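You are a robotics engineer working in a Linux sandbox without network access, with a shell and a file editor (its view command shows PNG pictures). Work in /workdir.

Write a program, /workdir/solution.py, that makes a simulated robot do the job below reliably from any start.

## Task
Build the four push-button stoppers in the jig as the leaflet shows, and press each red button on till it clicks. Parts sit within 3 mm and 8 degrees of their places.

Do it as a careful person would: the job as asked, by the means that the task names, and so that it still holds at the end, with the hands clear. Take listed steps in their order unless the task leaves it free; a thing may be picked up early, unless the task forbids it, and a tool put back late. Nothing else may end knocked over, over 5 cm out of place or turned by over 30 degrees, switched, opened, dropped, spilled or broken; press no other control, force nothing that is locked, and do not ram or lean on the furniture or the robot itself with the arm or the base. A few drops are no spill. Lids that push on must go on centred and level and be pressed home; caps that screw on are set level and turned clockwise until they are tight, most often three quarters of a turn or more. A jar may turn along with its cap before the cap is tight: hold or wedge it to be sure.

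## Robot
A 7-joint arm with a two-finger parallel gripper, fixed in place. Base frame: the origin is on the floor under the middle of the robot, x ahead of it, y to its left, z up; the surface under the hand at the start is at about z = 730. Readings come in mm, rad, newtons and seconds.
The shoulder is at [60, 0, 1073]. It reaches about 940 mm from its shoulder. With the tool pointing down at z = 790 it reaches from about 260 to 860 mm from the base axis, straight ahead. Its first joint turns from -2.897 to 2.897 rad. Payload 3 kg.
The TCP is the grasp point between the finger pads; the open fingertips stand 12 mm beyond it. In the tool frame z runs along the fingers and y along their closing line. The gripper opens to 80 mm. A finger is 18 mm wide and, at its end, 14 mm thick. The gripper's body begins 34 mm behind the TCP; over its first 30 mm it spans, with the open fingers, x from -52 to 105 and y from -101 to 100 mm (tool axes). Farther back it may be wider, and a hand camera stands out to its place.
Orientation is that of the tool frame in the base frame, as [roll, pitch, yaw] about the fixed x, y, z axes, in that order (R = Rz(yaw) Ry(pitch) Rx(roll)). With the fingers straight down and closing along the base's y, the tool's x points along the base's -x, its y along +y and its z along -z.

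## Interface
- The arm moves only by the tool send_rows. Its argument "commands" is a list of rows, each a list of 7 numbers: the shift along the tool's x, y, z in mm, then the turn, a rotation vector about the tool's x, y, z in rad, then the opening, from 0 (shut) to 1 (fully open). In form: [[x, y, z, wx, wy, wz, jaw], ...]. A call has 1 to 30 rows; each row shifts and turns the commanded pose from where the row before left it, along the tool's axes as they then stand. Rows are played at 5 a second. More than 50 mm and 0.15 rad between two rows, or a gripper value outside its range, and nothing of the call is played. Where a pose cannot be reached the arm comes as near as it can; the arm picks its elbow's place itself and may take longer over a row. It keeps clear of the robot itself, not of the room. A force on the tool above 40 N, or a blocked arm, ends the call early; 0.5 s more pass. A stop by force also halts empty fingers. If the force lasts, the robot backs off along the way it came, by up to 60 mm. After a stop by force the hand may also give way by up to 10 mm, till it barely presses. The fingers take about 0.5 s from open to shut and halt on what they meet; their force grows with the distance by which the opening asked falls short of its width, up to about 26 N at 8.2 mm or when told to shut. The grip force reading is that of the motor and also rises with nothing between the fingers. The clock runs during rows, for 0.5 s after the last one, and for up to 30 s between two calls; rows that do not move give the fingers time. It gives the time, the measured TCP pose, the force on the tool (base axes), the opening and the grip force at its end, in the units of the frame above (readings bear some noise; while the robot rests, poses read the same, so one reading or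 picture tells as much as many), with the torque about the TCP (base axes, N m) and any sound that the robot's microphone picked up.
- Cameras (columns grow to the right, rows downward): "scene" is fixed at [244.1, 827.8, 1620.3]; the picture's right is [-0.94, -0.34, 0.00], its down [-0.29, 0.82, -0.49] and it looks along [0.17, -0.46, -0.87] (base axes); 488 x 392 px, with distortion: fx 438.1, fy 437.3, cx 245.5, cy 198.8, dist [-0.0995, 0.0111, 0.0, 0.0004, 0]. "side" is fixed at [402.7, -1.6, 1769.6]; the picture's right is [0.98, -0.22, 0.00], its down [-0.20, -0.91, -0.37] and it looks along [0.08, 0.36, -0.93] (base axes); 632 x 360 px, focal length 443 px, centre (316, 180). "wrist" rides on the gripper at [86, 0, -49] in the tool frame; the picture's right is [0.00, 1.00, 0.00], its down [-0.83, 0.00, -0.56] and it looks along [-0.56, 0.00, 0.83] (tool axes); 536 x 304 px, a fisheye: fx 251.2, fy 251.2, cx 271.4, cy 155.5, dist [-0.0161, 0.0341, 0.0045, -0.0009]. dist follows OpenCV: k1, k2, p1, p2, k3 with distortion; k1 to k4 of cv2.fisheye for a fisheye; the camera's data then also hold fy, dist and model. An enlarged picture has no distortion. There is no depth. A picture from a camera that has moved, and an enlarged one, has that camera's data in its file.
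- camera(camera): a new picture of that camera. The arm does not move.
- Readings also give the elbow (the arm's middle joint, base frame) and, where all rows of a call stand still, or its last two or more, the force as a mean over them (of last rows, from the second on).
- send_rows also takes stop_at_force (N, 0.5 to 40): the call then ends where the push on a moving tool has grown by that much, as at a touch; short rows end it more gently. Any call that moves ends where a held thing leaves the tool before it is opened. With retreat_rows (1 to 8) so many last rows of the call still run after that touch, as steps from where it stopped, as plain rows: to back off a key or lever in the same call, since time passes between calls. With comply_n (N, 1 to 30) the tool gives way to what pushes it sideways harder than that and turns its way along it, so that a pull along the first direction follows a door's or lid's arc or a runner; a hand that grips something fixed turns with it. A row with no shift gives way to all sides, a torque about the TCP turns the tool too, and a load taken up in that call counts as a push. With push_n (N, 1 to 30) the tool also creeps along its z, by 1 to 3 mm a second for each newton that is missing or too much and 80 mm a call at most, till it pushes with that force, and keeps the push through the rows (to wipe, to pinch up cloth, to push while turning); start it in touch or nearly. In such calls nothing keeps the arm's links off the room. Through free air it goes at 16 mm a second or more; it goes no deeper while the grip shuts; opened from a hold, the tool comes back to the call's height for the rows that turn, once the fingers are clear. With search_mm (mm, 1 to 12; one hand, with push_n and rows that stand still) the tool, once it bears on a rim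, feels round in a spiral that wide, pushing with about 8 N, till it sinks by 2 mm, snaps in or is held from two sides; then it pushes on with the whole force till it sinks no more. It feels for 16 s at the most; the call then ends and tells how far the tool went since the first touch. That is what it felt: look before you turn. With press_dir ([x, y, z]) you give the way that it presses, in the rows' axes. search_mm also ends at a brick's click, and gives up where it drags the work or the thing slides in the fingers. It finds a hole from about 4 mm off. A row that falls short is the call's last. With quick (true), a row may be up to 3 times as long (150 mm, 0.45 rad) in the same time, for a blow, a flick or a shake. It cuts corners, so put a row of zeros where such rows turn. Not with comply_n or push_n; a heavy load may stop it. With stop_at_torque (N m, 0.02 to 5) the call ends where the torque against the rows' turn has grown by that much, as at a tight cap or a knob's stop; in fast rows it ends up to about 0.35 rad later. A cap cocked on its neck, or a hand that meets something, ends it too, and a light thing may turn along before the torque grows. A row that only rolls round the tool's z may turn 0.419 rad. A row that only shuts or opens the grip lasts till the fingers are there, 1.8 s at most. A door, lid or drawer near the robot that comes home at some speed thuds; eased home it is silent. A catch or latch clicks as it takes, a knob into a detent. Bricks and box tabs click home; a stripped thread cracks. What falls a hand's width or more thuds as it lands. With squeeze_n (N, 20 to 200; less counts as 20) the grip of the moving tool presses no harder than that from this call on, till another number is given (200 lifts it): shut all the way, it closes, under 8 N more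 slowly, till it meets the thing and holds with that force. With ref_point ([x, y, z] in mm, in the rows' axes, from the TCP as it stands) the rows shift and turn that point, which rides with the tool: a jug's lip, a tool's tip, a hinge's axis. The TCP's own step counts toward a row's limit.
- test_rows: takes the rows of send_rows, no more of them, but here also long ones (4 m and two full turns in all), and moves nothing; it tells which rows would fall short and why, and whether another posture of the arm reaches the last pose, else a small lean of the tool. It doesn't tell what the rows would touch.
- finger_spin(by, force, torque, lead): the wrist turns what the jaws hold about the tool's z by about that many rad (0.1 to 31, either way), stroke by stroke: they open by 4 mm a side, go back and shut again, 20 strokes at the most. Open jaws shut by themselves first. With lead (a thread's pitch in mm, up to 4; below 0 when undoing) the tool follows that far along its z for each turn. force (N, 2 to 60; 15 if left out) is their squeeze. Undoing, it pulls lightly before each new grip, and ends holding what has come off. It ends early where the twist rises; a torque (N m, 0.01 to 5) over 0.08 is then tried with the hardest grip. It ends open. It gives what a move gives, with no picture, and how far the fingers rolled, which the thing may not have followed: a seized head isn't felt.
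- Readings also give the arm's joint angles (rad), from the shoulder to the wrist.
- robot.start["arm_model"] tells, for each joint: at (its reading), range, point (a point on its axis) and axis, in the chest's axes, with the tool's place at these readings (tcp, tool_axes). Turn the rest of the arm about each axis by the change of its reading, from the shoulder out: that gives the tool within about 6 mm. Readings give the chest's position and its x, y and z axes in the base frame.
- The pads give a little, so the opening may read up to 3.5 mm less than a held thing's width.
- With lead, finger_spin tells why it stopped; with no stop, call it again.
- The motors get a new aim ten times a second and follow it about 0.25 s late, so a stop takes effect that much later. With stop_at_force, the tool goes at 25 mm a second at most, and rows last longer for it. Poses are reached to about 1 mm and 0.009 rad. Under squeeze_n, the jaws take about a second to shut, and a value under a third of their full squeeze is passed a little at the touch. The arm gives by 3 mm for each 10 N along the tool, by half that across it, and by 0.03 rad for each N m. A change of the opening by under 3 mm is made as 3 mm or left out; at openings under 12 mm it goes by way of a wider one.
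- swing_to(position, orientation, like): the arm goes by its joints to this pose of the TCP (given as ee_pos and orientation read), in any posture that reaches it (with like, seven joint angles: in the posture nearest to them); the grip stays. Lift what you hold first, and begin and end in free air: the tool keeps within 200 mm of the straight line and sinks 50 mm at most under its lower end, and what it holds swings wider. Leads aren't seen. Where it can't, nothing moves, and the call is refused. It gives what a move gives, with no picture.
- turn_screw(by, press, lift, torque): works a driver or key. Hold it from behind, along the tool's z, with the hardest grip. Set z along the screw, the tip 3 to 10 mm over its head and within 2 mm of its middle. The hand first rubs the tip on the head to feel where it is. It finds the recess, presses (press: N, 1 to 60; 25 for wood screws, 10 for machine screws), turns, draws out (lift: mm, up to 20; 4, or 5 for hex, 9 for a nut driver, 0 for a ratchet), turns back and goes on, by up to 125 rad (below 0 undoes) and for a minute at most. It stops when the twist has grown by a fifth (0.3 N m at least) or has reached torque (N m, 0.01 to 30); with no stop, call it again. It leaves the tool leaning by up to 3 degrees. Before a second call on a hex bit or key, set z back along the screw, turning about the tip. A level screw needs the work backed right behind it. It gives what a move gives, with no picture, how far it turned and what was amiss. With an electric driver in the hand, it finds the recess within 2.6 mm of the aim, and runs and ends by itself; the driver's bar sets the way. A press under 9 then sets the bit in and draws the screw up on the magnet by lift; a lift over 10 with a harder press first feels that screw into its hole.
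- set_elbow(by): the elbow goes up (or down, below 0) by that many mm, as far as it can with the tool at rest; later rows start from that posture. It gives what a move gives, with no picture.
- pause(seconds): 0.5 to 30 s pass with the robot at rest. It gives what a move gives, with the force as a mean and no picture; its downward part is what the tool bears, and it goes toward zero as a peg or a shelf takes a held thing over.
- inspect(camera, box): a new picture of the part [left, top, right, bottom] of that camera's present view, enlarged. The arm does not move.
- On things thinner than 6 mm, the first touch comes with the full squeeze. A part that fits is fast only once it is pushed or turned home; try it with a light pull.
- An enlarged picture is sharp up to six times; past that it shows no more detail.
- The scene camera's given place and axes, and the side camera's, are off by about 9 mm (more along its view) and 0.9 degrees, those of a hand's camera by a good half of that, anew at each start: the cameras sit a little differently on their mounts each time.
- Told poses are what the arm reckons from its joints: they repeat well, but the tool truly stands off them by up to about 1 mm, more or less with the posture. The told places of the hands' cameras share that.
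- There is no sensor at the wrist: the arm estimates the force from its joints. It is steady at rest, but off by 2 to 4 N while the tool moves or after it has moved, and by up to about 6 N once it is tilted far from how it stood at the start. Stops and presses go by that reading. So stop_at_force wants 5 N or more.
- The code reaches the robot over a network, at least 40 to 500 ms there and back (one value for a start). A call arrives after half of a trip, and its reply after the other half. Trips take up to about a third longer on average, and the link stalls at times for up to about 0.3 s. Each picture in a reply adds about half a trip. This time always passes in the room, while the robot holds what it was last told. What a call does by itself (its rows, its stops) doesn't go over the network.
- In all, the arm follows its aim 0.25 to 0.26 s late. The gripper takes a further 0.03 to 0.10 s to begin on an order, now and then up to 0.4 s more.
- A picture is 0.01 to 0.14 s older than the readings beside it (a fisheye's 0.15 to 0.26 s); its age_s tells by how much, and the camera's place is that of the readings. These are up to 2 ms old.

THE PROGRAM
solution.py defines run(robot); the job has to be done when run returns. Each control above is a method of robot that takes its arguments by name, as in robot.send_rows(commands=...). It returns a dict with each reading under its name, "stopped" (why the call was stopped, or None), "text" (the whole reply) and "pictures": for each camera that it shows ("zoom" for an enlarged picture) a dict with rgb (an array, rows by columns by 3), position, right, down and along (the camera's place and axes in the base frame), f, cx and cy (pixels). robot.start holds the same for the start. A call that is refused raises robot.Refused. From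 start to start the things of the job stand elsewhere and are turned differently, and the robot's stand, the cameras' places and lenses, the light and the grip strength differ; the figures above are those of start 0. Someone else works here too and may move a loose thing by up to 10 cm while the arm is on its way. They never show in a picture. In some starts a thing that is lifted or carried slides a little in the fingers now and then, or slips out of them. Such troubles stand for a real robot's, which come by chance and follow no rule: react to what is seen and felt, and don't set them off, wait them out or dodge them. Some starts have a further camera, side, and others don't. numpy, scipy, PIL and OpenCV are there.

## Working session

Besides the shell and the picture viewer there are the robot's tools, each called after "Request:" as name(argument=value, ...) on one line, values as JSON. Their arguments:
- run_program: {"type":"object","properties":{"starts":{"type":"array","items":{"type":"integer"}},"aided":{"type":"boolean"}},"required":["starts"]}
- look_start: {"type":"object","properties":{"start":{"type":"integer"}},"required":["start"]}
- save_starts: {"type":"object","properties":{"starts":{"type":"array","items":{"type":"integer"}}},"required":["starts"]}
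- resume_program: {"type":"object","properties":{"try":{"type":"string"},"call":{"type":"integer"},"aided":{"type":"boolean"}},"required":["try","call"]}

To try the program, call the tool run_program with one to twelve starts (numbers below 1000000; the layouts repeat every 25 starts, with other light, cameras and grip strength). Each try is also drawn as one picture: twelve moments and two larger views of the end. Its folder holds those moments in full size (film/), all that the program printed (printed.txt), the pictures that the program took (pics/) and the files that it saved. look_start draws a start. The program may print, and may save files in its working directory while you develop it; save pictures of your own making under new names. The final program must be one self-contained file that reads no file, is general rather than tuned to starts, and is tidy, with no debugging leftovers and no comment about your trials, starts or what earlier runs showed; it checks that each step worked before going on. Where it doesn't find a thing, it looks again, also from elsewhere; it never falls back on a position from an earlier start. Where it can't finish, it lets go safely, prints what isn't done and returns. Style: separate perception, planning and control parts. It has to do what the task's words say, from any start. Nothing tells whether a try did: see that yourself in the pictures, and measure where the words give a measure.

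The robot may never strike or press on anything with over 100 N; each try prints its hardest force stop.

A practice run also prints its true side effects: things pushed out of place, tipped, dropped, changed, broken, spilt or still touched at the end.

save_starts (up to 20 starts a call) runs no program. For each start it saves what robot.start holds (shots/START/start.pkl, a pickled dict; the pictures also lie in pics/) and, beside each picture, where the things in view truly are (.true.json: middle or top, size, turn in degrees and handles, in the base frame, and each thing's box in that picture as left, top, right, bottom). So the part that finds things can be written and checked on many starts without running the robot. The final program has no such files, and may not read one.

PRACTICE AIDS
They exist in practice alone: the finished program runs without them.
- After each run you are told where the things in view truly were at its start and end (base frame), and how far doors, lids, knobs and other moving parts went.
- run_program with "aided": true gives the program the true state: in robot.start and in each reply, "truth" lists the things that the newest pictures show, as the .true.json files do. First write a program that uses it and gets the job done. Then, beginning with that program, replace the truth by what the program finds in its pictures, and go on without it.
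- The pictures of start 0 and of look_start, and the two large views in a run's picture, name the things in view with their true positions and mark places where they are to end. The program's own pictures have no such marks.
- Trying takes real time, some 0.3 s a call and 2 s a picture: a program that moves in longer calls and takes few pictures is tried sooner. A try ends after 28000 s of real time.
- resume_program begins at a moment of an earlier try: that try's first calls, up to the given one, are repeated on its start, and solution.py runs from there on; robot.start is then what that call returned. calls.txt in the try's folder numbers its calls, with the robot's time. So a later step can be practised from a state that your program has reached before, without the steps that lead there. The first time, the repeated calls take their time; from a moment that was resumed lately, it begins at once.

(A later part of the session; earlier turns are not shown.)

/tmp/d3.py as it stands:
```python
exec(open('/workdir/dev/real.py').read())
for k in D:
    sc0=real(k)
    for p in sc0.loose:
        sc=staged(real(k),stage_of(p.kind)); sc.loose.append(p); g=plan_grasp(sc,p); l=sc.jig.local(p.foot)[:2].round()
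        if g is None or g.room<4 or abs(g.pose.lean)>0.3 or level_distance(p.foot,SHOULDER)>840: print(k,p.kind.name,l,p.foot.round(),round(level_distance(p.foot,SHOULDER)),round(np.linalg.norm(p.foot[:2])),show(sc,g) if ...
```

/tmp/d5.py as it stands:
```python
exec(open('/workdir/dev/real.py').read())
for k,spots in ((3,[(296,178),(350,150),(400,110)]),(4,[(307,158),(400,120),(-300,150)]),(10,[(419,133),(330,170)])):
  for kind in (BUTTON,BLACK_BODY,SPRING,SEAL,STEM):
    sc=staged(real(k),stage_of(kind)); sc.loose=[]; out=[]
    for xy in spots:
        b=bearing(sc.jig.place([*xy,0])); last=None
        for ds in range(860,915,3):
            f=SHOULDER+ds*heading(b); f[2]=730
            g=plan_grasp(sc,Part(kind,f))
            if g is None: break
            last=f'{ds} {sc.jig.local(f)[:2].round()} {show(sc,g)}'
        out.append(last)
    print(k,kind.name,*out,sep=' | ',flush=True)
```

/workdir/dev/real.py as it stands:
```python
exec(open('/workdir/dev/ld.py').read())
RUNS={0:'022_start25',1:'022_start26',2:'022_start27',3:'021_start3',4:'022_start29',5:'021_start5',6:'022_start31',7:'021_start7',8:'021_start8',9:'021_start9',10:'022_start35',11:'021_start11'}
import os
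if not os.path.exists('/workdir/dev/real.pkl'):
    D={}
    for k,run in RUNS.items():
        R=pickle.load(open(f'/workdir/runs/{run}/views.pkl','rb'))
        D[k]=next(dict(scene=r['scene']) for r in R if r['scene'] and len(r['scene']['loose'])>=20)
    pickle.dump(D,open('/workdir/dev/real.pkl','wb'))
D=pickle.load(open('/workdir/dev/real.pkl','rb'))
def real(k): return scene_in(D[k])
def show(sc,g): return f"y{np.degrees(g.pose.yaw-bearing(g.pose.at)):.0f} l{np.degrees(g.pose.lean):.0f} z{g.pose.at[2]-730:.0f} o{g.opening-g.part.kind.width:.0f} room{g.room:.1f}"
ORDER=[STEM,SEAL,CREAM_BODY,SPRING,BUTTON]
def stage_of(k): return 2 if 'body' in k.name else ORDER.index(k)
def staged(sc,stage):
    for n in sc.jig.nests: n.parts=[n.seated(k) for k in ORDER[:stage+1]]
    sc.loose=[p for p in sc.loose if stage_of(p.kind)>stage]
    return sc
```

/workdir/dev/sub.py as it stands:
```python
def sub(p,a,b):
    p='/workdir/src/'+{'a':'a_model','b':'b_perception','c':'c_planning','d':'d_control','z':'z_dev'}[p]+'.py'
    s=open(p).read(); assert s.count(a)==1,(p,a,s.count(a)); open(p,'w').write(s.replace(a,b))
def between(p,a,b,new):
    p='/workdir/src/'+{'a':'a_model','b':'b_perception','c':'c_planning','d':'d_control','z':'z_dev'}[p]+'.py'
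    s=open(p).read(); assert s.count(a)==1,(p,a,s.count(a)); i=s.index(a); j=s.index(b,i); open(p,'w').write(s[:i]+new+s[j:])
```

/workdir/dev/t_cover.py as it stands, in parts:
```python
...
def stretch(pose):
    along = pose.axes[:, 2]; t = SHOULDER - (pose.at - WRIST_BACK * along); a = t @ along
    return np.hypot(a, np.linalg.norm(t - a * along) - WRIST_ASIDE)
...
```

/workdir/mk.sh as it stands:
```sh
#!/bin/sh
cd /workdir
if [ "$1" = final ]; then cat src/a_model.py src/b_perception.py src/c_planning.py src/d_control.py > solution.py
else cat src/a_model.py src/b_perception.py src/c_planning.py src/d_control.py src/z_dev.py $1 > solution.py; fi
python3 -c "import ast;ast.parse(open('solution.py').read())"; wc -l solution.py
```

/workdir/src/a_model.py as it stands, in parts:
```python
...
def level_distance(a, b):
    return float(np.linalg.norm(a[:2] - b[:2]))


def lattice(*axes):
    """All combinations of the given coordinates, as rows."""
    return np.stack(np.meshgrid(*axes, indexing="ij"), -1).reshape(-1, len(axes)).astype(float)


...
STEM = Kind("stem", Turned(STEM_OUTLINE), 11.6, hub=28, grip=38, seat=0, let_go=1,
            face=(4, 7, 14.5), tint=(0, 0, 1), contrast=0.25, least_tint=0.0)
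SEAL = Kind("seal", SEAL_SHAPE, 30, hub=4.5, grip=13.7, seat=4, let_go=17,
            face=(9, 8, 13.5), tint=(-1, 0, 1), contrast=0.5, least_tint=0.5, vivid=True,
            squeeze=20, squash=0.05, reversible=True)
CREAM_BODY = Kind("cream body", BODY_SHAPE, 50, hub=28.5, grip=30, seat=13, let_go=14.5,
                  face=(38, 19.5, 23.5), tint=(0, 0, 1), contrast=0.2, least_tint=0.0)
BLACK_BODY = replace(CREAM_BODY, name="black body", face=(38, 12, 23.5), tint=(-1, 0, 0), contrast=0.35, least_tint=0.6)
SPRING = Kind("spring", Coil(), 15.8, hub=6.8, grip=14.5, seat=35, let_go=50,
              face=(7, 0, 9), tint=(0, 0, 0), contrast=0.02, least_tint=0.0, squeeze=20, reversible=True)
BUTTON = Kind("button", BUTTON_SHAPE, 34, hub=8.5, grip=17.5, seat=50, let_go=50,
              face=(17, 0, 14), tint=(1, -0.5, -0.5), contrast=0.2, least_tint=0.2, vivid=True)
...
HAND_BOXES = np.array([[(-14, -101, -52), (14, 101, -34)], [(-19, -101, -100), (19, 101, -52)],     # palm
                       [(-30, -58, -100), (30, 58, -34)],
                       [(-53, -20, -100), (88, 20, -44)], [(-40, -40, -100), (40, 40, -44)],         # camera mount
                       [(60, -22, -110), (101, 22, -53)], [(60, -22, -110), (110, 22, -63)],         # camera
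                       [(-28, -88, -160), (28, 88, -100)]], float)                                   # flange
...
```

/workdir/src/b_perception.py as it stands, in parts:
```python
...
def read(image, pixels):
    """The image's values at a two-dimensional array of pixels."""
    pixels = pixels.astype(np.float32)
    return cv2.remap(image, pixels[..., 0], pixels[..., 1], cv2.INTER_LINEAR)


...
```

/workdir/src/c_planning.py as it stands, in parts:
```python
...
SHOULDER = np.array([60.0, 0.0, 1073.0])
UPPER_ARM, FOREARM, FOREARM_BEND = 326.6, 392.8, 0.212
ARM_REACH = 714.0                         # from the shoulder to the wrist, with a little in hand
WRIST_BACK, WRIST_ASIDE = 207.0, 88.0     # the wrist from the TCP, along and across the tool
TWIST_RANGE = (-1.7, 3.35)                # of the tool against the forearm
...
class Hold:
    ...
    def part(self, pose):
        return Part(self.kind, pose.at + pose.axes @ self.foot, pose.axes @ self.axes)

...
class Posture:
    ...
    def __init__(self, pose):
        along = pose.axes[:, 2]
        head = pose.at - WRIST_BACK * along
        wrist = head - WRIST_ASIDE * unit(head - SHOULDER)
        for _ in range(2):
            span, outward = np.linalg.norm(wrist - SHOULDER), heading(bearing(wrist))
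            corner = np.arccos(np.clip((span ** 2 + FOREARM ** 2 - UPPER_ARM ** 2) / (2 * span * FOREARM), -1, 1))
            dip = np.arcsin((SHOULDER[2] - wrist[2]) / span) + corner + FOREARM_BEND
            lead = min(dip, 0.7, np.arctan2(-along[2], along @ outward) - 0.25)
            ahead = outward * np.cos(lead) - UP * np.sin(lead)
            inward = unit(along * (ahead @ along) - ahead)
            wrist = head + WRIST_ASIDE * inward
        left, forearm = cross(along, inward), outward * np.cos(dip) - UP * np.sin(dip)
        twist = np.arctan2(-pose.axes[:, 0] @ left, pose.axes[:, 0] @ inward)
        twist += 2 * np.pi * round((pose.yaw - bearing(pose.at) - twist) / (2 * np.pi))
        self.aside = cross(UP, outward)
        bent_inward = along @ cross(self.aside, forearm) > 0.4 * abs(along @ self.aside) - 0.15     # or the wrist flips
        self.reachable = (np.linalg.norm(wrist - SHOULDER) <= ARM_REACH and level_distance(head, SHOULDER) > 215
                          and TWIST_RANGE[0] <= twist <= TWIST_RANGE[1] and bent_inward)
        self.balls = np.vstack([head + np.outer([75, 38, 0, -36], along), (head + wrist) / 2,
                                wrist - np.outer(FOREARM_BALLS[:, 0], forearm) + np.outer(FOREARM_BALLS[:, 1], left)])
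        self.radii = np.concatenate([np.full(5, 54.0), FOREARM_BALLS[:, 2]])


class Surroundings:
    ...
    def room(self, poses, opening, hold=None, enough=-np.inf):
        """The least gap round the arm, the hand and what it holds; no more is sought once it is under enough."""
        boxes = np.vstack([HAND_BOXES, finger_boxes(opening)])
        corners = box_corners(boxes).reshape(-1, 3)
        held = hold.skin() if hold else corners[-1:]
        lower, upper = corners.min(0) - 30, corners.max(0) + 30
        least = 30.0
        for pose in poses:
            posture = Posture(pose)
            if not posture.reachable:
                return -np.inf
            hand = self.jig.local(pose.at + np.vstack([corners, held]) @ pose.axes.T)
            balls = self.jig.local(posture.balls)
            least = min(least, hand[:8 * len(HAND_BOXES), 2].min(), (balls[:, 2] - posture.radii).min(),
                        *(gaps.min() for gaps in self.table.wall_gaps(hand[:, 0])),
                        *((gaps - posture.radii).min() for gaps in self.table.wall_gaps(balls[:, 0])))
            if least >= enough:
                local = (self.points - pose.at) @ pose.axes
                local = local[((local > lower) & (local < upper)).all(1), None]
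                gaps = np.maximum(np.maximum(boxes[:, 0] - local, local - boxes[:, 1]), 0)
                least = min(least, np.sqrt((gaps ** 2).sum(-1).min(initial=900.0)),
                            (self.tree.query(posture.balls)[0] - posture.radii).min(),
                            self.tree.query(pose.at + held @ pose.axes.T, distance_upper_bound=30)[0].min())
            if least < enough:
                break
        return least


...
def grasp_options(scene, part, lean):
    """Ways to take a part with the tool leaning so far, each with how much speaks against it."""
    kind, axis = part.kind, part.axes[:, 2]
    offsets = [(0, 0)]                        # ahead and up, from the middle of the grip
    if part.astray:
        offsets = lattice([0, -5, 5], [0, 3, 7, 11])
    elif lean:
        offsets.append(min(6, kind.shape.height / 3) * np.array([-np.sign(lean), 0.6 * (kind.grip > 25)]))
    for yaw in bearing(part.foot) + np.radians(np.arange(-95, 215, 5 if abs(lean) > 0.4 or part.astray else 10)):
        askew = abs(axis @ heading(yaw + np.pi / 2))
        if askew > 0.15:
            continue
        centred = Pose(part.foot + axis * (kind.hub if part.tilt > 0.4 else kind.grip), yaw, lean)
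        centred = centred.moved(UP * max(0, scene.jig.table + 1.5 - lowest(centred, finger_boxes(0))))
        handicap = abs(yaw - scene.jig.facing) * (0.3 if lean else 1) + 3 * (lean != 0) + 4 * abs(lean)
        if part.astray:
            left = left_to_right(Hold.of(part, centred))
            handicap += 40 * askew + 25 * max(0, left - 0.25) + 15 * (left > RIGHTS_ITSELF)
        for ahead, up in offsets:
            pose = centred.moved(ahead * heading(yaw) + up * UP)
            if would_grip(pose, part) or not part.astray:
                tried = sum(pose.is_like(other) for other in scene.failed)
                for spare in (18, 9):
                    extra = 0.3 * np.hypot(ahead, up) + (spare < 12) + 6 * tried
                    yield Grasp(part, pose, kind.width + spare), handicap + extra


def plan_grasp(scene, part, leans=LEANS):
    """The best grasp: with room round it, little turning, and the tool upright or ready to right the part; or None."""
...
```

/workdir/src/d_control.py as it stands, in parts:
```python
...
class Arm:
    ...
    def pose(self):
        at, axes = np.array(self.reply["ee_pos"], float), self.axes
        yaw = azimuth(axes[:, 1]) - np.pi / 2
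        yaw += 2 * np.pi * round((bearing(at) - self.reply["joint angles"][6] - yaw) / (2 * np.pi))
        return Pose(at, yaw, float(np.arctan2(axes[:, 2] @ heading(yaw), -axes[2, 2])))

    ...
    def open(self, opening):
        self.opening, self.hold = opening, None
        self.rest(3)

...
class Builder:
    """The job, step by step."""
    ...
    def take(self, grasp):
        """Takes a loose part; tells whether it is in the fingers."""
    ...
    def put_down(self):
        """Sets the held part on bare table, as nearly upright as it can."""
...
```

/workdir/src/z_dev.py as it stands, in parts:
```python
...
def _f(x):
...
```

```bash
cd /workdir; cp -r src dev/src_v5; python3 - <<'EOF'
exec(open('dev/sub.py').read())
sub('c',"""ARM_REACH = 714.0                         # from the shoulder to the wrist, with a little in hand
""","")
sub('c',"""        self.reachable = (np.linalg.norm(wrist - SHOULDER) <= ARM_REACH and level_distance(head, SHOULDER) > 215
""","""        self.slack = UPPER_ARM + FOREARM - np.linalg.norm(wrist - SHOULDER)
        self.reachable = (self.slack > 0 and level_distance(head, SHOULDER) > 215
""")
sub('c',"""        \"\"\"The least gap round the arm, the hand and what it holds; no more is sought once it is under enough.\"\"\"
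""","""        \"\"\"The least gap round the arm, the hand and what it holds, or to the arm's full stretch.

        No more is sought once it is under enough.
        \"\"\"
""")
sub('c',"""            least = min(least, hand[:8 * len(HAND_BOXES), 2].min(), (balls[:, 2] - posture.radii).min(),
""","""            least = min(least, posture.slack, hand[:8 * len(HAND_BOXES), 2].min(), (balls[:, 2] - posture.radii).min(),
""")
sub('c',"""    offsets = [(0, 0)]                        # ahead and up, from the middle of the grip
    if part.astray:
        offsets = lattice([0, -5, 5], [0, 3, 7, 11])
    elif lean:
        offsets.append(min(6, kind.shape.height / 3) * np.array([-np.sign(lean), 0.6 * (kind.grip > 25)]))
""","""    offsets = [(0, 0, 0)]                     # ahead and up, from the middle of the grip, and the risk of it
    if part.astray:
        offsets = lattice([0, -5, 5], [0, 3, 7, 11], [0])
    elif lean:
        short = min(6, kind.shape.height / 3) * np.array([-np.sign(lean), 0.6 * (kind.grip > 25)])
        offsets += [(*short, 0)] + [(*1.7 * short, 8)] * int(abs(lean) > 0.7)
""")
sub('c',"""        for ahead, up in offsets:
""","""        for ahead, up, risk in offsets:
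""")
sub('c',"extra = 0.3 * np.hypot(ahead, up) + (spare < 12) + 6 * tried","extra = risk + 0.3 * np.hypot(ahead, up) + (spare < 12) + 6 * tried")
EOF
awk 'length>120' src/[abcd]*.py; python3 /tmp/d3.py > /tmp/b1.txt & timeout 570 python3 /tmp/d5.py; wait; cat /tmp/b1.txt
```

```text
3 | button | 884 [292. 173.] y0 l35 z18 o18 room1.6 | 884 [338. 136.] y0 l35 z18 o18 room1.6 | 893 [391. 100.] y180 l-45 z18 o18 room2.4
3 | black body | 899 [301. 185.] y180 l-45 z36 o18 room3.7 | 899 [348. 148.] y180 l-45 z36 o18 room3.7 | 899 [395. 105.] y180 l-45 z36 o18 room3.7
3 | spring | 881 [290. 170.] y180 l-35 z17 o18 room3.2 | 881 [336. 134.] y180 l-35 z17 o18 room3.2 | 890 [389.  98.] y180 l-45 z17 o18 room2.9
3 | seal | 890 [296. 178.] y180 l-45 z17 o18 room1.0 | 881 [336. 134.] y0 l35 z17 o18 room1.7 | 890 [389.  98.] y180 l-45 z17 o18 room1.0
3 | stem | 902 [303. 187.] y180 l-45 z44 o18 room3.2 | 902 [350. 150.] y180 l-45 z44 o18 room3.2 | 902 [397. 107.] y170 l-52 z44 o18 room3.5
4 | button | 884 [307. 158.] y-0 l35 z18 o18 room1.6 | 893 [401. 121.] y170 l-45 z18 o18 room1.7 | 893 [-314.  195.] y180 l-45 z18 o18 room2.8
4 | black body | 899 [313. 171.] y180 l-45 z36 o18 room3.7 | 899 [404. 126.] y165 l-52 z36 o18 room3.5 | 899 [-316.  201.] y180 l-45 z36 o18 room3.7
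4 | spring | 881 [306. 155.] y180 l-35 z16 o18 room3.1 | 890 [399. 119.] y170 l-45 z16 o18 room2.0 | 890 [-314.  192.] y180 l-45 z16 o18 room3.4
4 | seal | 881 [306. 155.] y0 l35 z16 o18 room1.6 | 887 [398. 116.] y165 l-45 z16 o18 room2.3 | 887 [-313.  189.] y180 l-45 z16 o18 room1.8
4 | stem | 902 [314. 174.] y180 l-45 z44 o18 room3.2 | 902 [405. 129.] y165 l-52 z44 o18 room3.2 | 902 [-317.  204.] y170 l-52 z44 o18 room3.5
10 | button | 890 [429. 149.] y155 l-52 z18 o18 room2.3 | 893 [344. 199.] y180 l-45 z18 o18 room2.8
10 | black body | 896 [432. 154.] y155 l-52 z36 o18 room2.9 | 899 [346. 204.] y180 l-45 z36 o18 room3.7
10 | spring | 887 [427. 146.] y155 l-45 z17 o18 room1.4 | 890 [343. 196.] y180 l-45 z17 o18 room3.6
10 | seal | 887 [427. 146.] y155 l-52 z17 o18 room1.3 | 890 [343. 196.] y180 l-45 z17 o18 room1.1
10 | stem | 899 [434. 156.] y155 l-52 z44 o18 room1.3 | 902 [348. 207.] y170 l-52 z44 o18 room3.5
1 seal [-153.  237.] [470. 640. 730.] 760 794 y90 l-45 z16 o18 room5.3
3 cream body [296. 178.] [ 776. -529.  730.] 890 939 y180 l-45 z34 o18 room6.5
4 black body [307. 158.] [881. 329. 730.] 885 941 y-0 l35 z34 o18 room5.4
4 button [357.  86.] [866. 243. 730.] 841 899 y175 l-15 z17 o18 room6.5
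6 black body [436.  96.] [894.  90. 730.] 839 898 y-50 l25 z34 o18 room6.4
10 black body [419. 133.] [909. 200. 731.] 872 930 y-30 l35 z34 o18 room7.4
11 button [300. 166.] [846. 305. 730.] 843 899 y145 l-25 z17 o18 room9.4
```

```bash
cd /workdir; cat > dev/exp11.py <<'EOF'

_go = grasp_options
def _deep(scene, part, lean):
    O = list(_go(scene, part, lean))
    far = max(level_distance(g.pose.at, part.foot) for g, h in O)
    return [(g, h) for g, h in O if level_distance(g.pose.at, part.foot) > far - 0.1]
def _build(self):
    global grasp_options
    out = []
    for kinds, n in (((CREAM_BODY, BLACK_BODY), 2), ((BUTTON,), 2), ((STEM,), 1), ((SEAL,), 1), ((SPRING,), 1)):
        for part in sorted((p for p in self.scene.loose if p.kind in kinds), key=lambda p: -level_distance(p.foot, SHOULDER))[:n]:
            part = min(self.scene.loose, key=lambda p: level_distance(p.foot, part.foot))
            grasp_options = _deep
            g = plan_grasp(self.scene, part, np.radians([-45, -52])); grasp_options = _go
            if not g: out.append(f'{part.kind.name} no plan'); continue
            try:
                ok = self.take(g)
                if ok: self.put_down()
                out.append(f'{part.kind.name} {ok} {_f(self.scene.loose[-1])}')
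            except Trouble as t: out.append(f'{part.kind.name} {t!r}')
    return out
Builder.build = _build
EOF
./mk.sh dev/exp11.py
```

```text
1968 solution.py
```

Request:
run_program(starts=[3,4], aided=true)

```text
start 3: the program ran to its end; ended at 388 s after 182 calls; force stops 0; side effects: none; picture: runs/026_start3/film.png
truly, at the start (base frame, mm): valve stem middle [445.0, -132.0, 758.0], turned -5.0 degrees; valve seal middle [524.0, -116.0, 734.0], turned 12.0 degrees; cream stopper body middle [712.0, -240.0, 749.0], turned 45.0 degrees; button spring middle [525.0, 44.0, 737.0], turned -37.0 degrees; valve stem middle [715.0, -125.0, 758.0], turned 72.0 degrees; valve seal middle [454.0, 45.0, 734.0], turned 45.0 degrees; black stopper body middle [419.0, -356.0, 749.0], turned 82.0 degrees; button spring middle [489.0, -402.0, 737.0], turned 100.0 degrees; valve stem middle [672.0, 71.0, 758.0], turned 32.0 degrees; valve seal middle [502.0, -243.0, 734.0], turned 161.0 degrees; black stopper body middle [506.0, -605.0, 749.0], turned -64.0 degrees; button spring middle [710.0, -304.0, 737.0], turned -55.0 degrees; valve stem middle [699.0, 174.0, 758.0], turned 53.0 degrees; valve seal middle [574.0, 119.0, 734.0], turned -83.0 degrees; cream stopper body middle [775.0, -530.0, 749.0], turned -72.0 degrees; button spring middle [500.0, -351.0, 737.0], turned 72.0 degrees
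truly, at the end (base frame, mm): valve stem middle [445.0, -132.0, 758.0], turned -5.0 degrees; valve seal middle [524.0, -116.0, 734.0], turned 12.0 degrees; cream stopper body middle [712.0, -240.0, 749.0], turned 45.0 degrees; button spring middle [525.0, 44.0, 737.0], turned -37.0 degrees; valve stem middle [679.0, -5.0, 758.0], turned 83.0 degrees; valve seal middle [454.0, 45.0, 734.0], turned 45.0 degrees; black stopper body middle [419.0, -356.0, 749.0], turned 82.0 degrees; button spring middle [489.0, -402.0, 737.0], turned 100.0 degrees; valve stem middle [672.0, 71.0, 758.0], turned 32.0 degrees; valve seal middle [502.0, -243.0, 734.0], turned 161.0 degrees; black stopper body middle [522.0, -586.0, 749.0], turned -63.0 degrees; button spring middle [420.0, -445.0, 737.0], turned 45.0 degrees; valve stem middle [699.0, 174.0, 758.0], turned 53.0 degrees; valve seal middle [580.0, 113.0, 734.0], turned -83.0 degrees; cream stopper body middle [622.0, -505.0, 749.0], turned -141.0 degrees; button spring middle [500.0, -351.0, 737.0], turned 72.0 degrees
Not done: cream body True <cream body [621.8, -504.9, 730.5] ax s0.79>; black body True <black body [521.6, -585.7, 730.5] ax s0.77>; button True <button [500.8, -505.7, 730.5] ax s0.95>; button True <button [420.4, -265.2, 730.5] ax s0.93>; stem True <stem [679.1, -4.9, 730.5] ax s0.85>; seal True <seal [579.9, 113.3, 730.5] ax s0.76>; spring True <spring [419.6, -445.4, 730.5] ax s0.86>

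start 4: the program ran to its end; ended at 306 s after 141 calls; force stops 0; side effects: none; picture: runs/026_start4/film.png
truly, at the start (base frame, mm): valve stem middle [399.0, 605.0, 758.0], turned 116.0 degrees; valve seal middle [194.0, 500.0, 734.0], turned -45.0 degrees; cream stopper body middle [757.0, 259.0, 749.0], turned 96.0 degrees; button spring middle [599.0, 210.0, 737.0], turned -113.0 degrees; valve stem middle [213.0, 566.0, 758.0], turned 28.0 degrees; valve seal middle [326.0, 539.0, 734.0], turned 134.0 degrees; black stopper body middle [417.0, 312.0, 749.0], turned 18.0 degrees; button spring middle [367.0, 353.0, 737.0], turned 165.0 degrees; valve stem middle [301.0, 663.0, 758.0], turned 151.0 degrees; valve seal middle [502.0, 634.0, 734.0], turned 22.0 degrees; black stopper body middle [882.0, 329.0, 749.0], turned 85.0 degrees; button spring middle [346.0, 588.0, 737.0], turned 41.0 degrees; valve stem middle [460.0, 411.0, 758.0], turned -121.0 degrees; valve seal middle [619.0, 536.0, 734.0], turned -45.0 degrees; cream stopper body middle [798.0, 145.0, 749.0], turned -135.0 degrees; button spring middle [416.0, 457.0, 737.0], turned 28.0 degrees
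truly, at the end (base frame, mm): valve stem middle [399.0, 605.0, 758.0], turned 116.0 degrees; valve seal middle [194.0, 500.0, 734.0], turned -45.0 degrees; cream stopper body middle [757.0, 259.0, 749.0], turned 96.0 degrees; button spring middle [599.0, 210.0, 737.0], turned -113.0 degrees; valve stem middle [213.0, 566.0, 758.0], turned 28.0 degrees; valve seal middle [326.0, 539.0, 734.0], turned 134.0 degrees; black stopper body middle [417.0, 312.0, 749.0], turned 18.0 degrees; button spring middle [367.0, 353.0, 737.0], turned 165.0 degrees; valve stem middle [308.0, 654.0, 758.0], turned 151.0 degrees; valve seal middle [502.0, 634.0, 734.0], turned 22.0 degrees; black stopper body middle [721.0, 100.0, 749.0], turned 24.0 degrees; button spring middle [346.0, 588.0, 737.0], turned 41.0 degrees; valve stem middle [460.0, 411.0, 758.0], turned -121.0 degrees; valve seal middle [297.0, 469.0, 734.0], turned -45.0 degrees; cream stopper body middle [550.0, 271.0, 749.0], turned -118.0 degrees; button spring middle [416.0, 457.0, 737.0], turned 28.0 degrees
Not done: black body True <black body [721.0, 100.6, 730.2] ax s0.76>; cream body True <cream body [550.3, 271.7, 730.2] ax s0.72>; button no plan; button True <button [664.3, 185.4, 730.2] ax s0.93>; stem True <stem [308.3, 654.7, 730.2] ax s0.83>; seal True <seal [296.6, 469.8, 730.2] ax s0.75>; spring no plan
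```

```bash
cd /workdir; . dev/show.sh; for s in 25 27 29 31 35; do echo == $s; terse 022_start$s "" 9999 130 | grep -v "held <\|heard: snap\|press_on True\| l0> o[0-9]* r\([0-9][0-9]\|[5-9]\)\|^ *[<>]\|CAL" | tail -n +1 | grep -v "prepare\|locate_jig\|calibrate\|measure_table\|read_leaflet\|build\|withdraw" | head -24; done; ./mk.sh
```

```text
== 25
#30 > survey []
#195 take seal   s0.94 (430,669,746) y6 l15> o48 r9.7>]
#214 fallen <seal [373.5, 607.9, 730.6] ax s0.77> 
#417 take button   s0.80 (530,210,748) y69 l0> o52 r4.9>]
#485 real 1159 cpu 52
== 27
#30 > survey []
#439 real 1033 cpu 44
== 29
#30 > survey []
#242 take black body   s0.76 (875,327,763) y22 l35> o68 r19.1>]
#244 < take False
#244 take black body   s0.80 (877,330,763) y182 l-45> o68 r7.1>]
#266 fallen <black body [769.5, 266.8, 730.0] ax s0.78> 
#362 take spring   s0.88 (415,456,745) y197 l-15> o34 r10.9>]
#381 fallen <spring [431.8, 407.3, 730.0] ax s0.84> 
#465 take button   s0.91 (860,241,747) y192 l-15> o52 r23.0>]
#484 fallen <button [784.3, 223.0, 730.0] ax s0.95> 
#506 real 1181 cpu 85
== 31
#30 > survey []
#229 take black body   s0.80 (857,199,760) y149 l-15> o68 r30.0>]
#248 fallen <black body [793.1, 190.9, 730.4] ax s0.79> 
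#270 take black body   s0.81 (889,93,764) y-44 l25> o68 r6.4>]
#279 set_elbow stopped [303.0, 195.8, 1168.8] -> [330.0, 102.1, 1226.2] [0.459, 0.841, -0.353, 1.571, -0.209, 0.525, 1.176] a
#290 fallen <black body [807.7, 89.9, 730.4] ax s0.78> 
#414 > search [button, [447.2, 160.8, 738.9]]
#422 fallen <button [447.1, 160.7, 730.4] ax s0.93> 
#422 < take False
#476 t807.0 n22  [490.0, 250.0, 828.9] F [0.1, 1.3, 1.0] w 0.0 17.0 stopped in row 17: the held thing left the tool
#477 ! travel Dropped('the button left the fingers')
#477 ! insert Dropped('the button left the fingers')
#478 > search [button, [490.0, 250.1, 828.9]]
#486 fallen <button [489.3, 224.5, 730.4] ax s0.95> 
#493 t842.7 n5  [489.0, 224.1, 821.3] F [-0.1, 1.5, 2.6] w 0.0 11.3 stopped in row 5: the held thing left the tool
#494 ! take Dropped('the button left the fingers')
#494 ! fetch Dropped('the button left the fingers')
#495 > search [button, [489.0, 224.1, 821.2]]
#503 fallen <button [494.9, 227.0, 730.4] ax s0.95> 
#524 take button   s0.85 (754,-27,747) y-48 l15> o52 r6.1>]
#544 fallen <button [725.0, 4.7, 730.4] ax s0.93> 
#564 real 1420 cpu 111
== 35
#30 > survey []
#236 take black body   s0.83 (903,201,764) y-17 l35> o68 r12.1>]
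#255 fallen <black body [777.4, 217.5, 730.5] ax s0.75> 
#391 t613.3 n7 {'stop_at_force': 6} [437.9, 480.1, 810.7] F [-0.1, 0.3, 1.2] w 33.1 34.0 stopped in row 6
#444 take button   s0.90 (612,414,748) y62 l-15> o52 r6.7>]
#463 fallen <button [735.4, 316.0, 730.5] ax s0.95> 
#485 real 1149 cpu 75
1946 solution.py
```

Request:
run_program(starts=[51,28,54])

```text
start 51: the program ran to its end; ended at 802 s after 488 calls; force stops 0; side effects: none; picture: runs/027_start51/film.png
truly, at the start (base frame, mm): valve stem middle [37.0, 462.0, 758.0], turned 79.0 degrees; valve seal middle [241.0, 621.0, 734.0], turned 9.0 degrees; cream stopper body middle [652.0, 44.0, 749.0], turned -7.0 degrees; button spring middle [96.0, 503.0, 737.0], turned 116.0 degrees; valve stem middle [238.0, 520.0, 758.0], turned -56.0 degrees; valve seal middle [310.0, 563.0, 734.0], turned 166.0 degrees; black stopper body middle [443.0, 30.0, 749.0], turned 60.0 degrees; button spring middle [350.0, 596.0, 737.0], turned -48.0 degrees; valve stem middle [182.0, 318.0, 758.0], turned -116.0 degrees; valve seal middle [470.0, 640.0, 734.0], turned 144.0 degrees; black stopper body middle [716.0, 144.0, 749.0], turned 76.0 degrees; button spring middle [376.0, 295.0, 737.0], turned 58.0 degrees; valve stem middle [288.0, 341.0, 758.0], turned -158.0 degrees; valve seal middle [181.0, 591.0, 734.0], turned -118.0 degrees; cream stopper body middle [568.0, 124.0, 749.0], turned 47.0 degrees; button spring middle [287.0, 207.0, 737.0], turned -108.0 degrees
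truly, at the end (base frame, mm): valve stem middle [491.0, 285.0, 768.0], turned 76.0 degrees; valve seal middle [384.0, 391.0, 749.0], turned 5.0 degrees; cream stopper body middle [491.0, 285.0, 772.0], turned 69.0 degrees; valve stem middle [384.0, 391.0, 768.0], turned -58.0 degrees; valve seal middle [332.0, 444.0, 749.0], turned 168.0 degrees; black stopper body middle [384.0, 390.0, 772.0], turned 55.0 degrees; button spring middle [332.0, 445.0, 782.0], turned -52.0 degrees; valve stem middle [438.0, 338.0, 768.0], turned -115.0 degrees; valve seal middle [491.0, 285.0, 749.0], turned 156.0 degrees; black stopper body middle [438.0, 338.0, 772.0], turned 124.0 degrees; button spring middle [491.0, 285.0, 782.0], turned 96.0 degrees; valve stem middle [331.0, 444.0, 768.0], turned -155.0 degrees; valve seal middle [438.0, 339.0, 749.0], turned -118.0 degrees; cream stopper body middle [331.0, 444.0, 772.0], turned 43.0 degrees; push button middle [331.0, 444.0, 798.0], turned 107.0 degrees; push button middle [438.0, 338.0, 798.0], turned 49.0 degrees
All four stoppers are built and their buttons clicked.

start 28: the program ran to its end; ended at 768 s after 504 calls; force stops 0; side effects: none; picture: runs/027_start28/film.png
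truly, at the start (base frame, mm): valve stem middle [445.0, -132.0, 758.0], turned -5.0 degrees; valve seal middle [524.0, -116.0, 734.0], turned 12.0 degrees; cream stopper body middle [712.0, -240.0, 749.0], turned 45.0 degrees; button spring middle [525.0, 44.0, 737.0], turned -37.0 degrees; valve stem middle [715.0, -125.0, 758.0], turned 72.0 degrees; valve seal middle [454.0, 45.0, 734.0], turned 45.0 degrees; black stopper body middle [419.0, -356.0, 749.0], turned 82.0 degrees; button spring middle [489.0, -402.0, 737.0], turned 100.0 degrees; valve stem middle [672.0, 71.0, 758.0], turned 32.0 degrees; valve seal middle [502.0, -243.0, 734.0], turned 161.0 degrees; black stopper body middle [506.0, -605.0, 749.0], turned -64.0 degrees; button spring middle [710.0, -304.0, 737.0], turned -55.0 degrees; valve stem middle [699.0, 174.0, 758.0], turned 53.0 degrees; valve seal middle [574.0, 119.0, 734.0], turned -83.0 degrees; cream stopper body middle [775.0, -530.0, 749.0], turned -72.0 degrees; button spring middle [500.0, -351.0, 737.0], turned 72.0 degrees
truly, at the end (base frame, mm): valve stem middle [598.0, -196.0, 768.0], turned -1.0 degrees; valve seal middle [598.0, -121.0, 749.0], turned 10.0 degrees; cream stopper body middle [598.0, -121.0, 772.0], turned 39.0 degrees; button spring middle [598.0, -121.0, 782.0], turned -37.0 degrees; valve stem middle [599.0, -121.0, 768.0], turned 67.0 degrees; valve seal middle [598.0, -271.0, 749.0], turned 41.0 degrees; black stopper body middle [598.0, -197.0, 772.0], turned 83.0 degrees; button spring middle [597.0, -346.0, 782.0], turned 96.0 degrees; valve stem middle [598.0, -271.0, 768.0], turned 31.0 degrees; valve seal middle [598.0, -196.0, 749.0], turned 165.0 degrees; black stopper body middle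 [598.0, -270.0, 772.0], turned -15.0 degrees; button spring middle [598.0, -196.0, 782.0], turned -104.0 degrees; valve stem middle [598.0, -346.0, 768.0], turned 52.0 degrees; valve seal middle [597.0, -346.0, 749.0], turned -80.0 degrees; cream stopper body middle [598.0, -346.0, 772.0], turned -147.0 degrees; push button middle [598.0, -271.0, 798.0], turned -94.0 degrees
All four stoppers are built and their buttons clicked.

start 54: the program ran to its end; ended at 1082 s after 574 calls; force stops 0; side effects: none; picture: runs/027_start54/film.png
truly, at the start (base frame, mm): valve stem middle [399.0, 605.0, 758.0], turned 116.0 degrees; valve seal middle [194.0, 500.0, 734.0], turned -45.0 degrees; cream stopper body middle [756.0, 259.0, 749.0], turned 96.0 degrees; button spring middle [599.0, 211.0, 737.0], turned -113.0 degrees; valve stem middle [212.0, 566.0, 758.0], turned 28.0 degrees; valve seal middle [326.0, 540.0, 734.0], turned 134.0 degrees; black stopper body middle [417.0, 312.0, 749.0], turned 18.0 degrees; button spring middle [367.0, 353.0, 737.0], turned 165.0 degrees; valve stem middle [301.0, 663.0, 758.0], turned 151.0 degrees; valve seal middle [502.0, 634.0, 734.0], turned 22.0 degrees; black stopper body middle [882.0, 330.0, 749.0], turned 85.0 degrees; button spring middle [346.0, 588.0, 737.0], turned 41.0 degrees; valve stem middle [460.0, 411.0, 758.0], turned -121.0 degrees; valve seal middle [619.0, 536.0, 734.0], turned -45.0 degrees; cream stopper body middle [798.0, 145.0, 749.0], turned -135.0 degrees; button spring middle [416.0, 457.0, 737.0], turned 28.0 degrees
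truly, at the end (base frame, mm): valve stem middle [472.0, 515.0, 768.0], turned 116.0 degrees; valve seal middle [632.0, 356.0, 749.0], turned -39.0 degrees; cream stopper body middle [471.0, 515.0, 772.0], turned 96.0 degrees; button spring middle [579.0, 409.0, 782.0], turned -115.0 degrees; valve stem middle [632.0, 356.0, 768.0], turned 32.0 degrees; valve seal middle [579.0, 408.0, 749.0], turned 129.0 degrees; black stopper body middle [525.0, 462.0, 772.0], turned 18.0 degrees; button spring middle [525.0, 461.0, 782.0], turned 167.0 degrees; valve stem middle [579.0, 409.0, 768.0], turned 149.0 degrees; valve seal middle [472.0, 515.0, 749.0], turned 27.0 degrees; black stopper body middle [579.0, 409.0, 772.0], turned 34.0 degrees; button spring middle [472.0, 515.0, 782.0], turned 36.0 degrees; valve stem middle [526.0, 462.0, 768.0], turned -121.0 degrees; valve seal middle [525.0, 462.0, 749.0], turned -50.0 degrees; cream stopper body middle [632.0, 356.0, 772.0], turned -77.0 degrees; button spring middle [632.0, 356.0, 782.0], turned 26.0 degrees
All four stoppers are built and their buttons clicked.
```

```bash
cd /workdir; . dev/show.sh; for s in 51 28 54; do echo == $s; terse 027_start$s "" 9999 130 | grep -v "held <\|heard: snap\|press_on True\| l0> o[0-9]* r\([0-9][0-9]\|[5-9]\)\|^ *[<>]\|CAL" | tail -n +1 | grep -v "prepare\|locate_jig\|calibrate\|measure_table\|read_leaflet\|build\|withdraw" | head -34; grep -c "heard: snap" runs/027_start$s/log.txt; done
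```

```text
== 51
#30 > survey []
#186 take seal   s0.93 (466,641,746) y147 l-45> o48 r5.1>]
#206 fallen <seal [288.4, 619.1, 729.9] ax s0.78> 
#363 take spring   s0.83 (372,291,744) y48 l8> o34 r8.9>]
#382 fallen <spring [358.2, 266.9, 729.9] ax s0.89> 
#488 real 1220 cpu 53
4
== 28
#30 > survey []
#267 take cream body   s0.81 (770,-525,763) y144 l-45> o68 r7.3>]
#271 t390.6 n16 {'stop_at_force': 9} [774.8, -532.9, 787.5] F [0.2, 3.4, 1.6] w 67.3 0.1 the forearm leant on something, up t
#272 > search [cream body, [774.7, -529.7, 748.9]]
#280 fallen <cream body [774.6, -529.5, 729.9] ax s0.70> 
#280 < take False
#280 take cream body   s0.70 (769,-525,763) y143 l-45> o68 r8.0>]
#290 set_elbow stopped [380.9, -17.0, 1128.1] -> [336.0, -115.1, 1204.1] [-0.29, 0.918, -0.379, 1.463, -0.707, 0.757, -1.246]
#301 fallen <cream body [633.7, -485.4, 729.9] ax s0.78> 
#420 t630.1 n7 {'stop_at_force': 6} [597.7, -121.1, 810.2] F [-0.5, 2.1, 1.7] w 33.1 23.4 hardest press of base, trunk or arm
#462 take button   s0.89 (701,-529,747) y125 l-15> o52 r8.8>]
#481 fallen <button [652.6, -465.3, 729.9] ax s0.94> 
#504 real 1195 cpu 62
4
== 54
#30 > survey []
#52 < check_hold False
#53 < insert False
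#65 fallen <stem [442.9, 396.0, 729.8] ax s0.82> 
#70 < confirm False
#270 > search [black body, [416.3, 313.4, 748.8]]
#278 fallen <black body [506.3, 273.5, 729.8] ax s0.74> 
#278 < take False
#300 take black body   s0.79 (874,330,763) y182 l-45> o68 r7.4>]
#319 fallen <black body [768.9, 269.4, 729.8] ax s0.74> 
#427 take spring   s0.83 (414,458,744) y187 l-8> o34 r7.5>]
#447 fallen <spring [430.0, 410.5, 729.8] ax s0.81> 
#530 take button   s0.85 (859,243,747) y192 l-15> o52 r6.8>]
#549 fallen <button [782.1, 225.3, 729.8] ax s0.79> 
#574 real 1552 cpu 88
4
```

View /workdir/runs/027_start51/film.png

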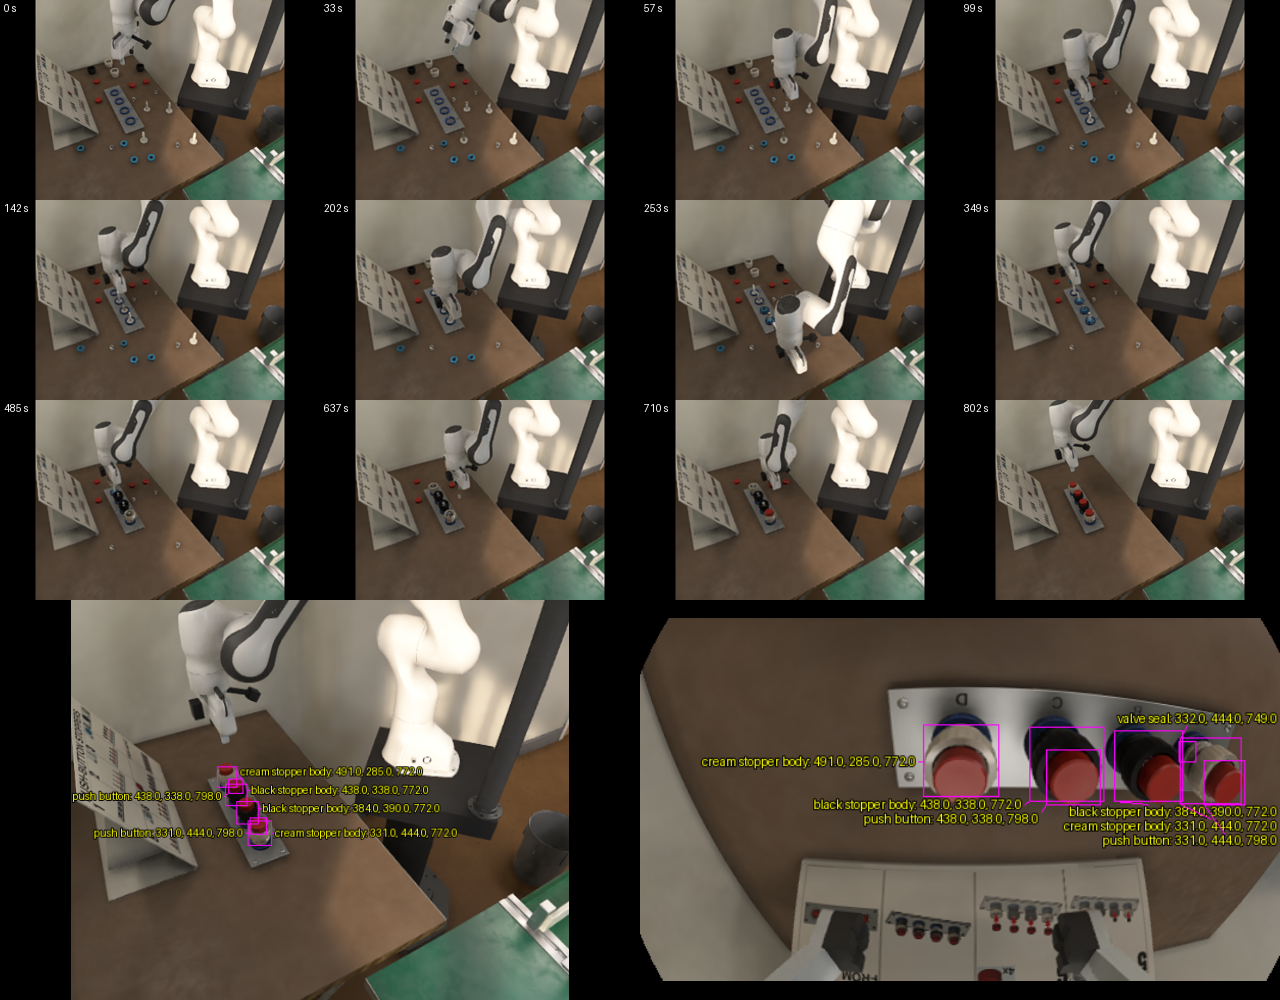

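```bash
cd /workdir; awk '/#262 /{p=1} p{print} /#292 /{exit}' runs/027_start28/log.txt | sed 's/^ *//' | cut -c1-330 | grep -v "^[<>] \(look_over\|travel\)"; grep "hardest press" runs/027_start28/log.txt | head -2 | cut -c1-400; grep -l "leant\|hardest press" runs/0[12]*/log.txt; grep -n "^27[01] \|^28[2-6] " runs/027_start28/calls.txt | cut -c1-200
```

```text
#262 t374.9 n19 {'stop_at_force': 7} [598.1, -270.4, 784.1] F [-0.4, 2.6, 4.0] w 49.4 23.0
#263 t376.2 n3  [598.1, -270.4, 784.1] F [-0.3, 2.6, 4.3] w 62.4 0.1
#264 t377.4 n3  [597.8, -269.5, 831.8] F [-0.8, 2.5, 0.9] w 62.4 0.1
< insert True
> confirm [C, black body]
#265 t378.8 n3  [597.8, -269.6, 831.8] F [-0.8, 2.5, 1.0] w 70.5 0.0
#266 t379.7 n2  [598.2, -270.6, 831.7] F [-1.5, 1.8, 0.2] w 70.5 0.1
#267 inspect
fit <black body [597.4, -270.4, 752.9] ax s0.70> moved [-0.15, 0.43, 0.0]  
fit <stem [597.2, -270.8, 739.9] ax s0.61> moved [-0.38, -0.03, 0.0] tip 
< confirm True
< attempt True
> add [D, cream body]
> attempt [D, cream body]
> fetch [cream body, D]
> take [<G <cream body [775.7, -529.2, 729.9] ax s0.81> <P [770.8, -525.6, 763.5] y144 l-45> o68 r7.3>]
#268 t385.4 n22  [770.1, -526.3, 839.7] F [1.3, 2.8, 1.6] w 67.3 0.0
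> sight [<cream body [775.7, -529.2, 729.9] ax s0.81>]
#269 inspect
fit <cream body [774.8, -529.8, 729.9] ax s0.73> moved [-0.89, -0.58, 0.0]  
< sight <cream body [774.8, -529.8, 729.9] ax s0.73>
#270 t386.8 n2  [769.8, -526.0, 837.2] F [0.0, 3.2, 0.9] w 67.3 0.1
#271 t390.6 n16 {'stop_at_force': 9} [774.8, -532.9, 787.5] F [0.2, 3.4, 1.6] w 67.3 0.1 the forearm leant on something, up to 46 N hardest press of base, trunk or arm so far: 46 N stopped in row 16: the arm was blocked (forearm on something outside); the commanded pose is now the measured one
#272 t391.7 n3  [768.4, -525.2, 833.5] F [-0.4, 3.5, 1.0] w 67.3 0.1 the forearm leant on something, up to 12 N hardest press of base, trunk or arm so far: 46 N
> search [cream body, [774.78, -529.79, 748.94]]
> seek [cream body, [774.78, -529.79, 748.94]]
#273 t396.5 n21  [545.3, -478.5, 960.6] F [-1.0, 0.7, 0.6] w 80.0 0.1 hardest press of base, trunk or arm so far: 46 N
#274 inspect
> study [cream body, [775.63, -529.16, 748.94], <cream body [775.6, -529.2, 729.9] ax s0.72>]
#275 t399.2 n8  [705.7, -521.5, 821.6] F [-0.2, 4.3, 1.2] w 80.0 0.2 hardest press of base, trunk or arm so far: 46 N
#276 t400.0 n1  [706.2, -521.0, 821.9] F [-0.6, 3.7, 1.3] w 80.0 0.0 hardest press of base, trunk or arm so far: 46 N
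#277 inspect
#278 t402.6 n10  [748.7, -464.6, 821.6] F [0.6, 2.4, 1.8] w 80.0 0.0 hardest press of base, trunk or arm so far: 46 N
#279 t403.4 n1  [748.5, -464.9, 821.6] F [0.7, 2.4, 1.6] w 80.0 0.0 hardest press of base, trunk or arm so far: 46 N
#280 inspect
fallen <cream body [774.6, -529.5, 729.9] ax s0.70> 
< study True
< seek True
< take False
> take [<G <cream body [774.6, -529.5, 729.9] ax s0.70> <P [769.8, -525.9, 763.5] y143 l-45> o68 r8.0>]
#281 t419.4 n30  [633.7, -514.0, 837.2] F [1.7, 3.1, 1.3] w 68.0 0.0 hardest press of base, trunk or arm so far: 46 N
#282 t423.0 n15  [769.9, -525.7, 838.4] F [0.0, 4.4, 1.0] w 68.0 0.1 hardest press of base, trunk or arm so far: 46 N
> sight [<cream body [774.6, -529.5, 729.9] ax s0.70>]
#283 inspect
fit <cream body [774.8, -529.2, 729.9] ax s0.74> moved [0.16, 0.28, 0.0]  
< sight <cream body [774.8, -529.2, 729.9] ax s0.74>
#284 t424.4 n2  [769.9, -525.9, 837.0] F [0.3, 4.1, 1.6] w 68.0 0.2 hardest press of base, trunk or arm so far: 46 N
#285 t428.2 n16 {'stop_at_force': 9} [770.0, -525.5, 765.2] F [0.5, 2.7, 3.6] w 68.0 0.1 hardest press of base, trunk or arm so far: 46 N
#286 t429.1 n2  [770.1, -525.6, 763.4] F [1.2, 3.0, 2.0] w 68.0 0.1 hardest press of base, trunk or arm so far: 46 N
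#287 t431.1 n6 {'squeeze_n': 200} [770.1, -525.7, 763.4] F [1.0, 3.4, 1.7] w 49.1 22.7 hardest press of base, trunk or arm so far: 46 N
#288 t432.6 n5  [770.1, -525.8, 837.9] F [-0.9, 3.2, 0.3] w 49.1 23.2 hardest press of base, trunk or arm so far: 46 N
< take True
> put_down []
#289 t436.5 n16  [634.2, -479.9, 836.8] F [1.5, 1.7, 1.1] w 49.1 23.1 hardest press of base, trunk or arm so far: 46 N
#290 set_elbow stopped [380.9, -17.0, 1128.1] -> [336.0, -115.1, 1204.1] [-0.29, 0.918, -0.379, 1.463, -0.707, 0.757, -1.246] .0, -0.0001, 0.0], [0.0001, 1.0, 0.0], [0.0, 0.0, 1.0]] hardest press of base, trunk or arm so far: 46 N stops so far: 1
#291 inspect
#292 t440.0 n4  [635.1, -479.1, 788.4] F [-0.2, 1.4, 2.5] w 49.1 22.7 hardest press of base, trunk or arm so far: 46 N
      #271 t390.6 n16 {'stop_at_force': 9} [774.8, -532.9, 787.5] F [0.2, 3.4, 1.6] w 67.3 0.1 the forearm leant on something, up to 46 N hardest press of base, trunk or arm so far: 46 N stopped in row 16: the arm was blocked (forearm on something outside); the commanded pose is now the measured one
      #272 t391.7 n3  [768.4, -525.2, 833.5] F [-0.4, 3.5, 1.0] w 67.3 0.1 the forearm leant on something, up to 12 N hardest press of base, trunk or arm so far: 46 N
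runs/027_start28/log.txt
270:270 386.8 s send_rows
271:271 390.6 s send_rows
282:282 423.0 s send_rows
283:283 423.1 s inspect
284:284 424.4 s send_rows
285:285 428.2 s send_rows
286:286 429.1 s send_rows
```

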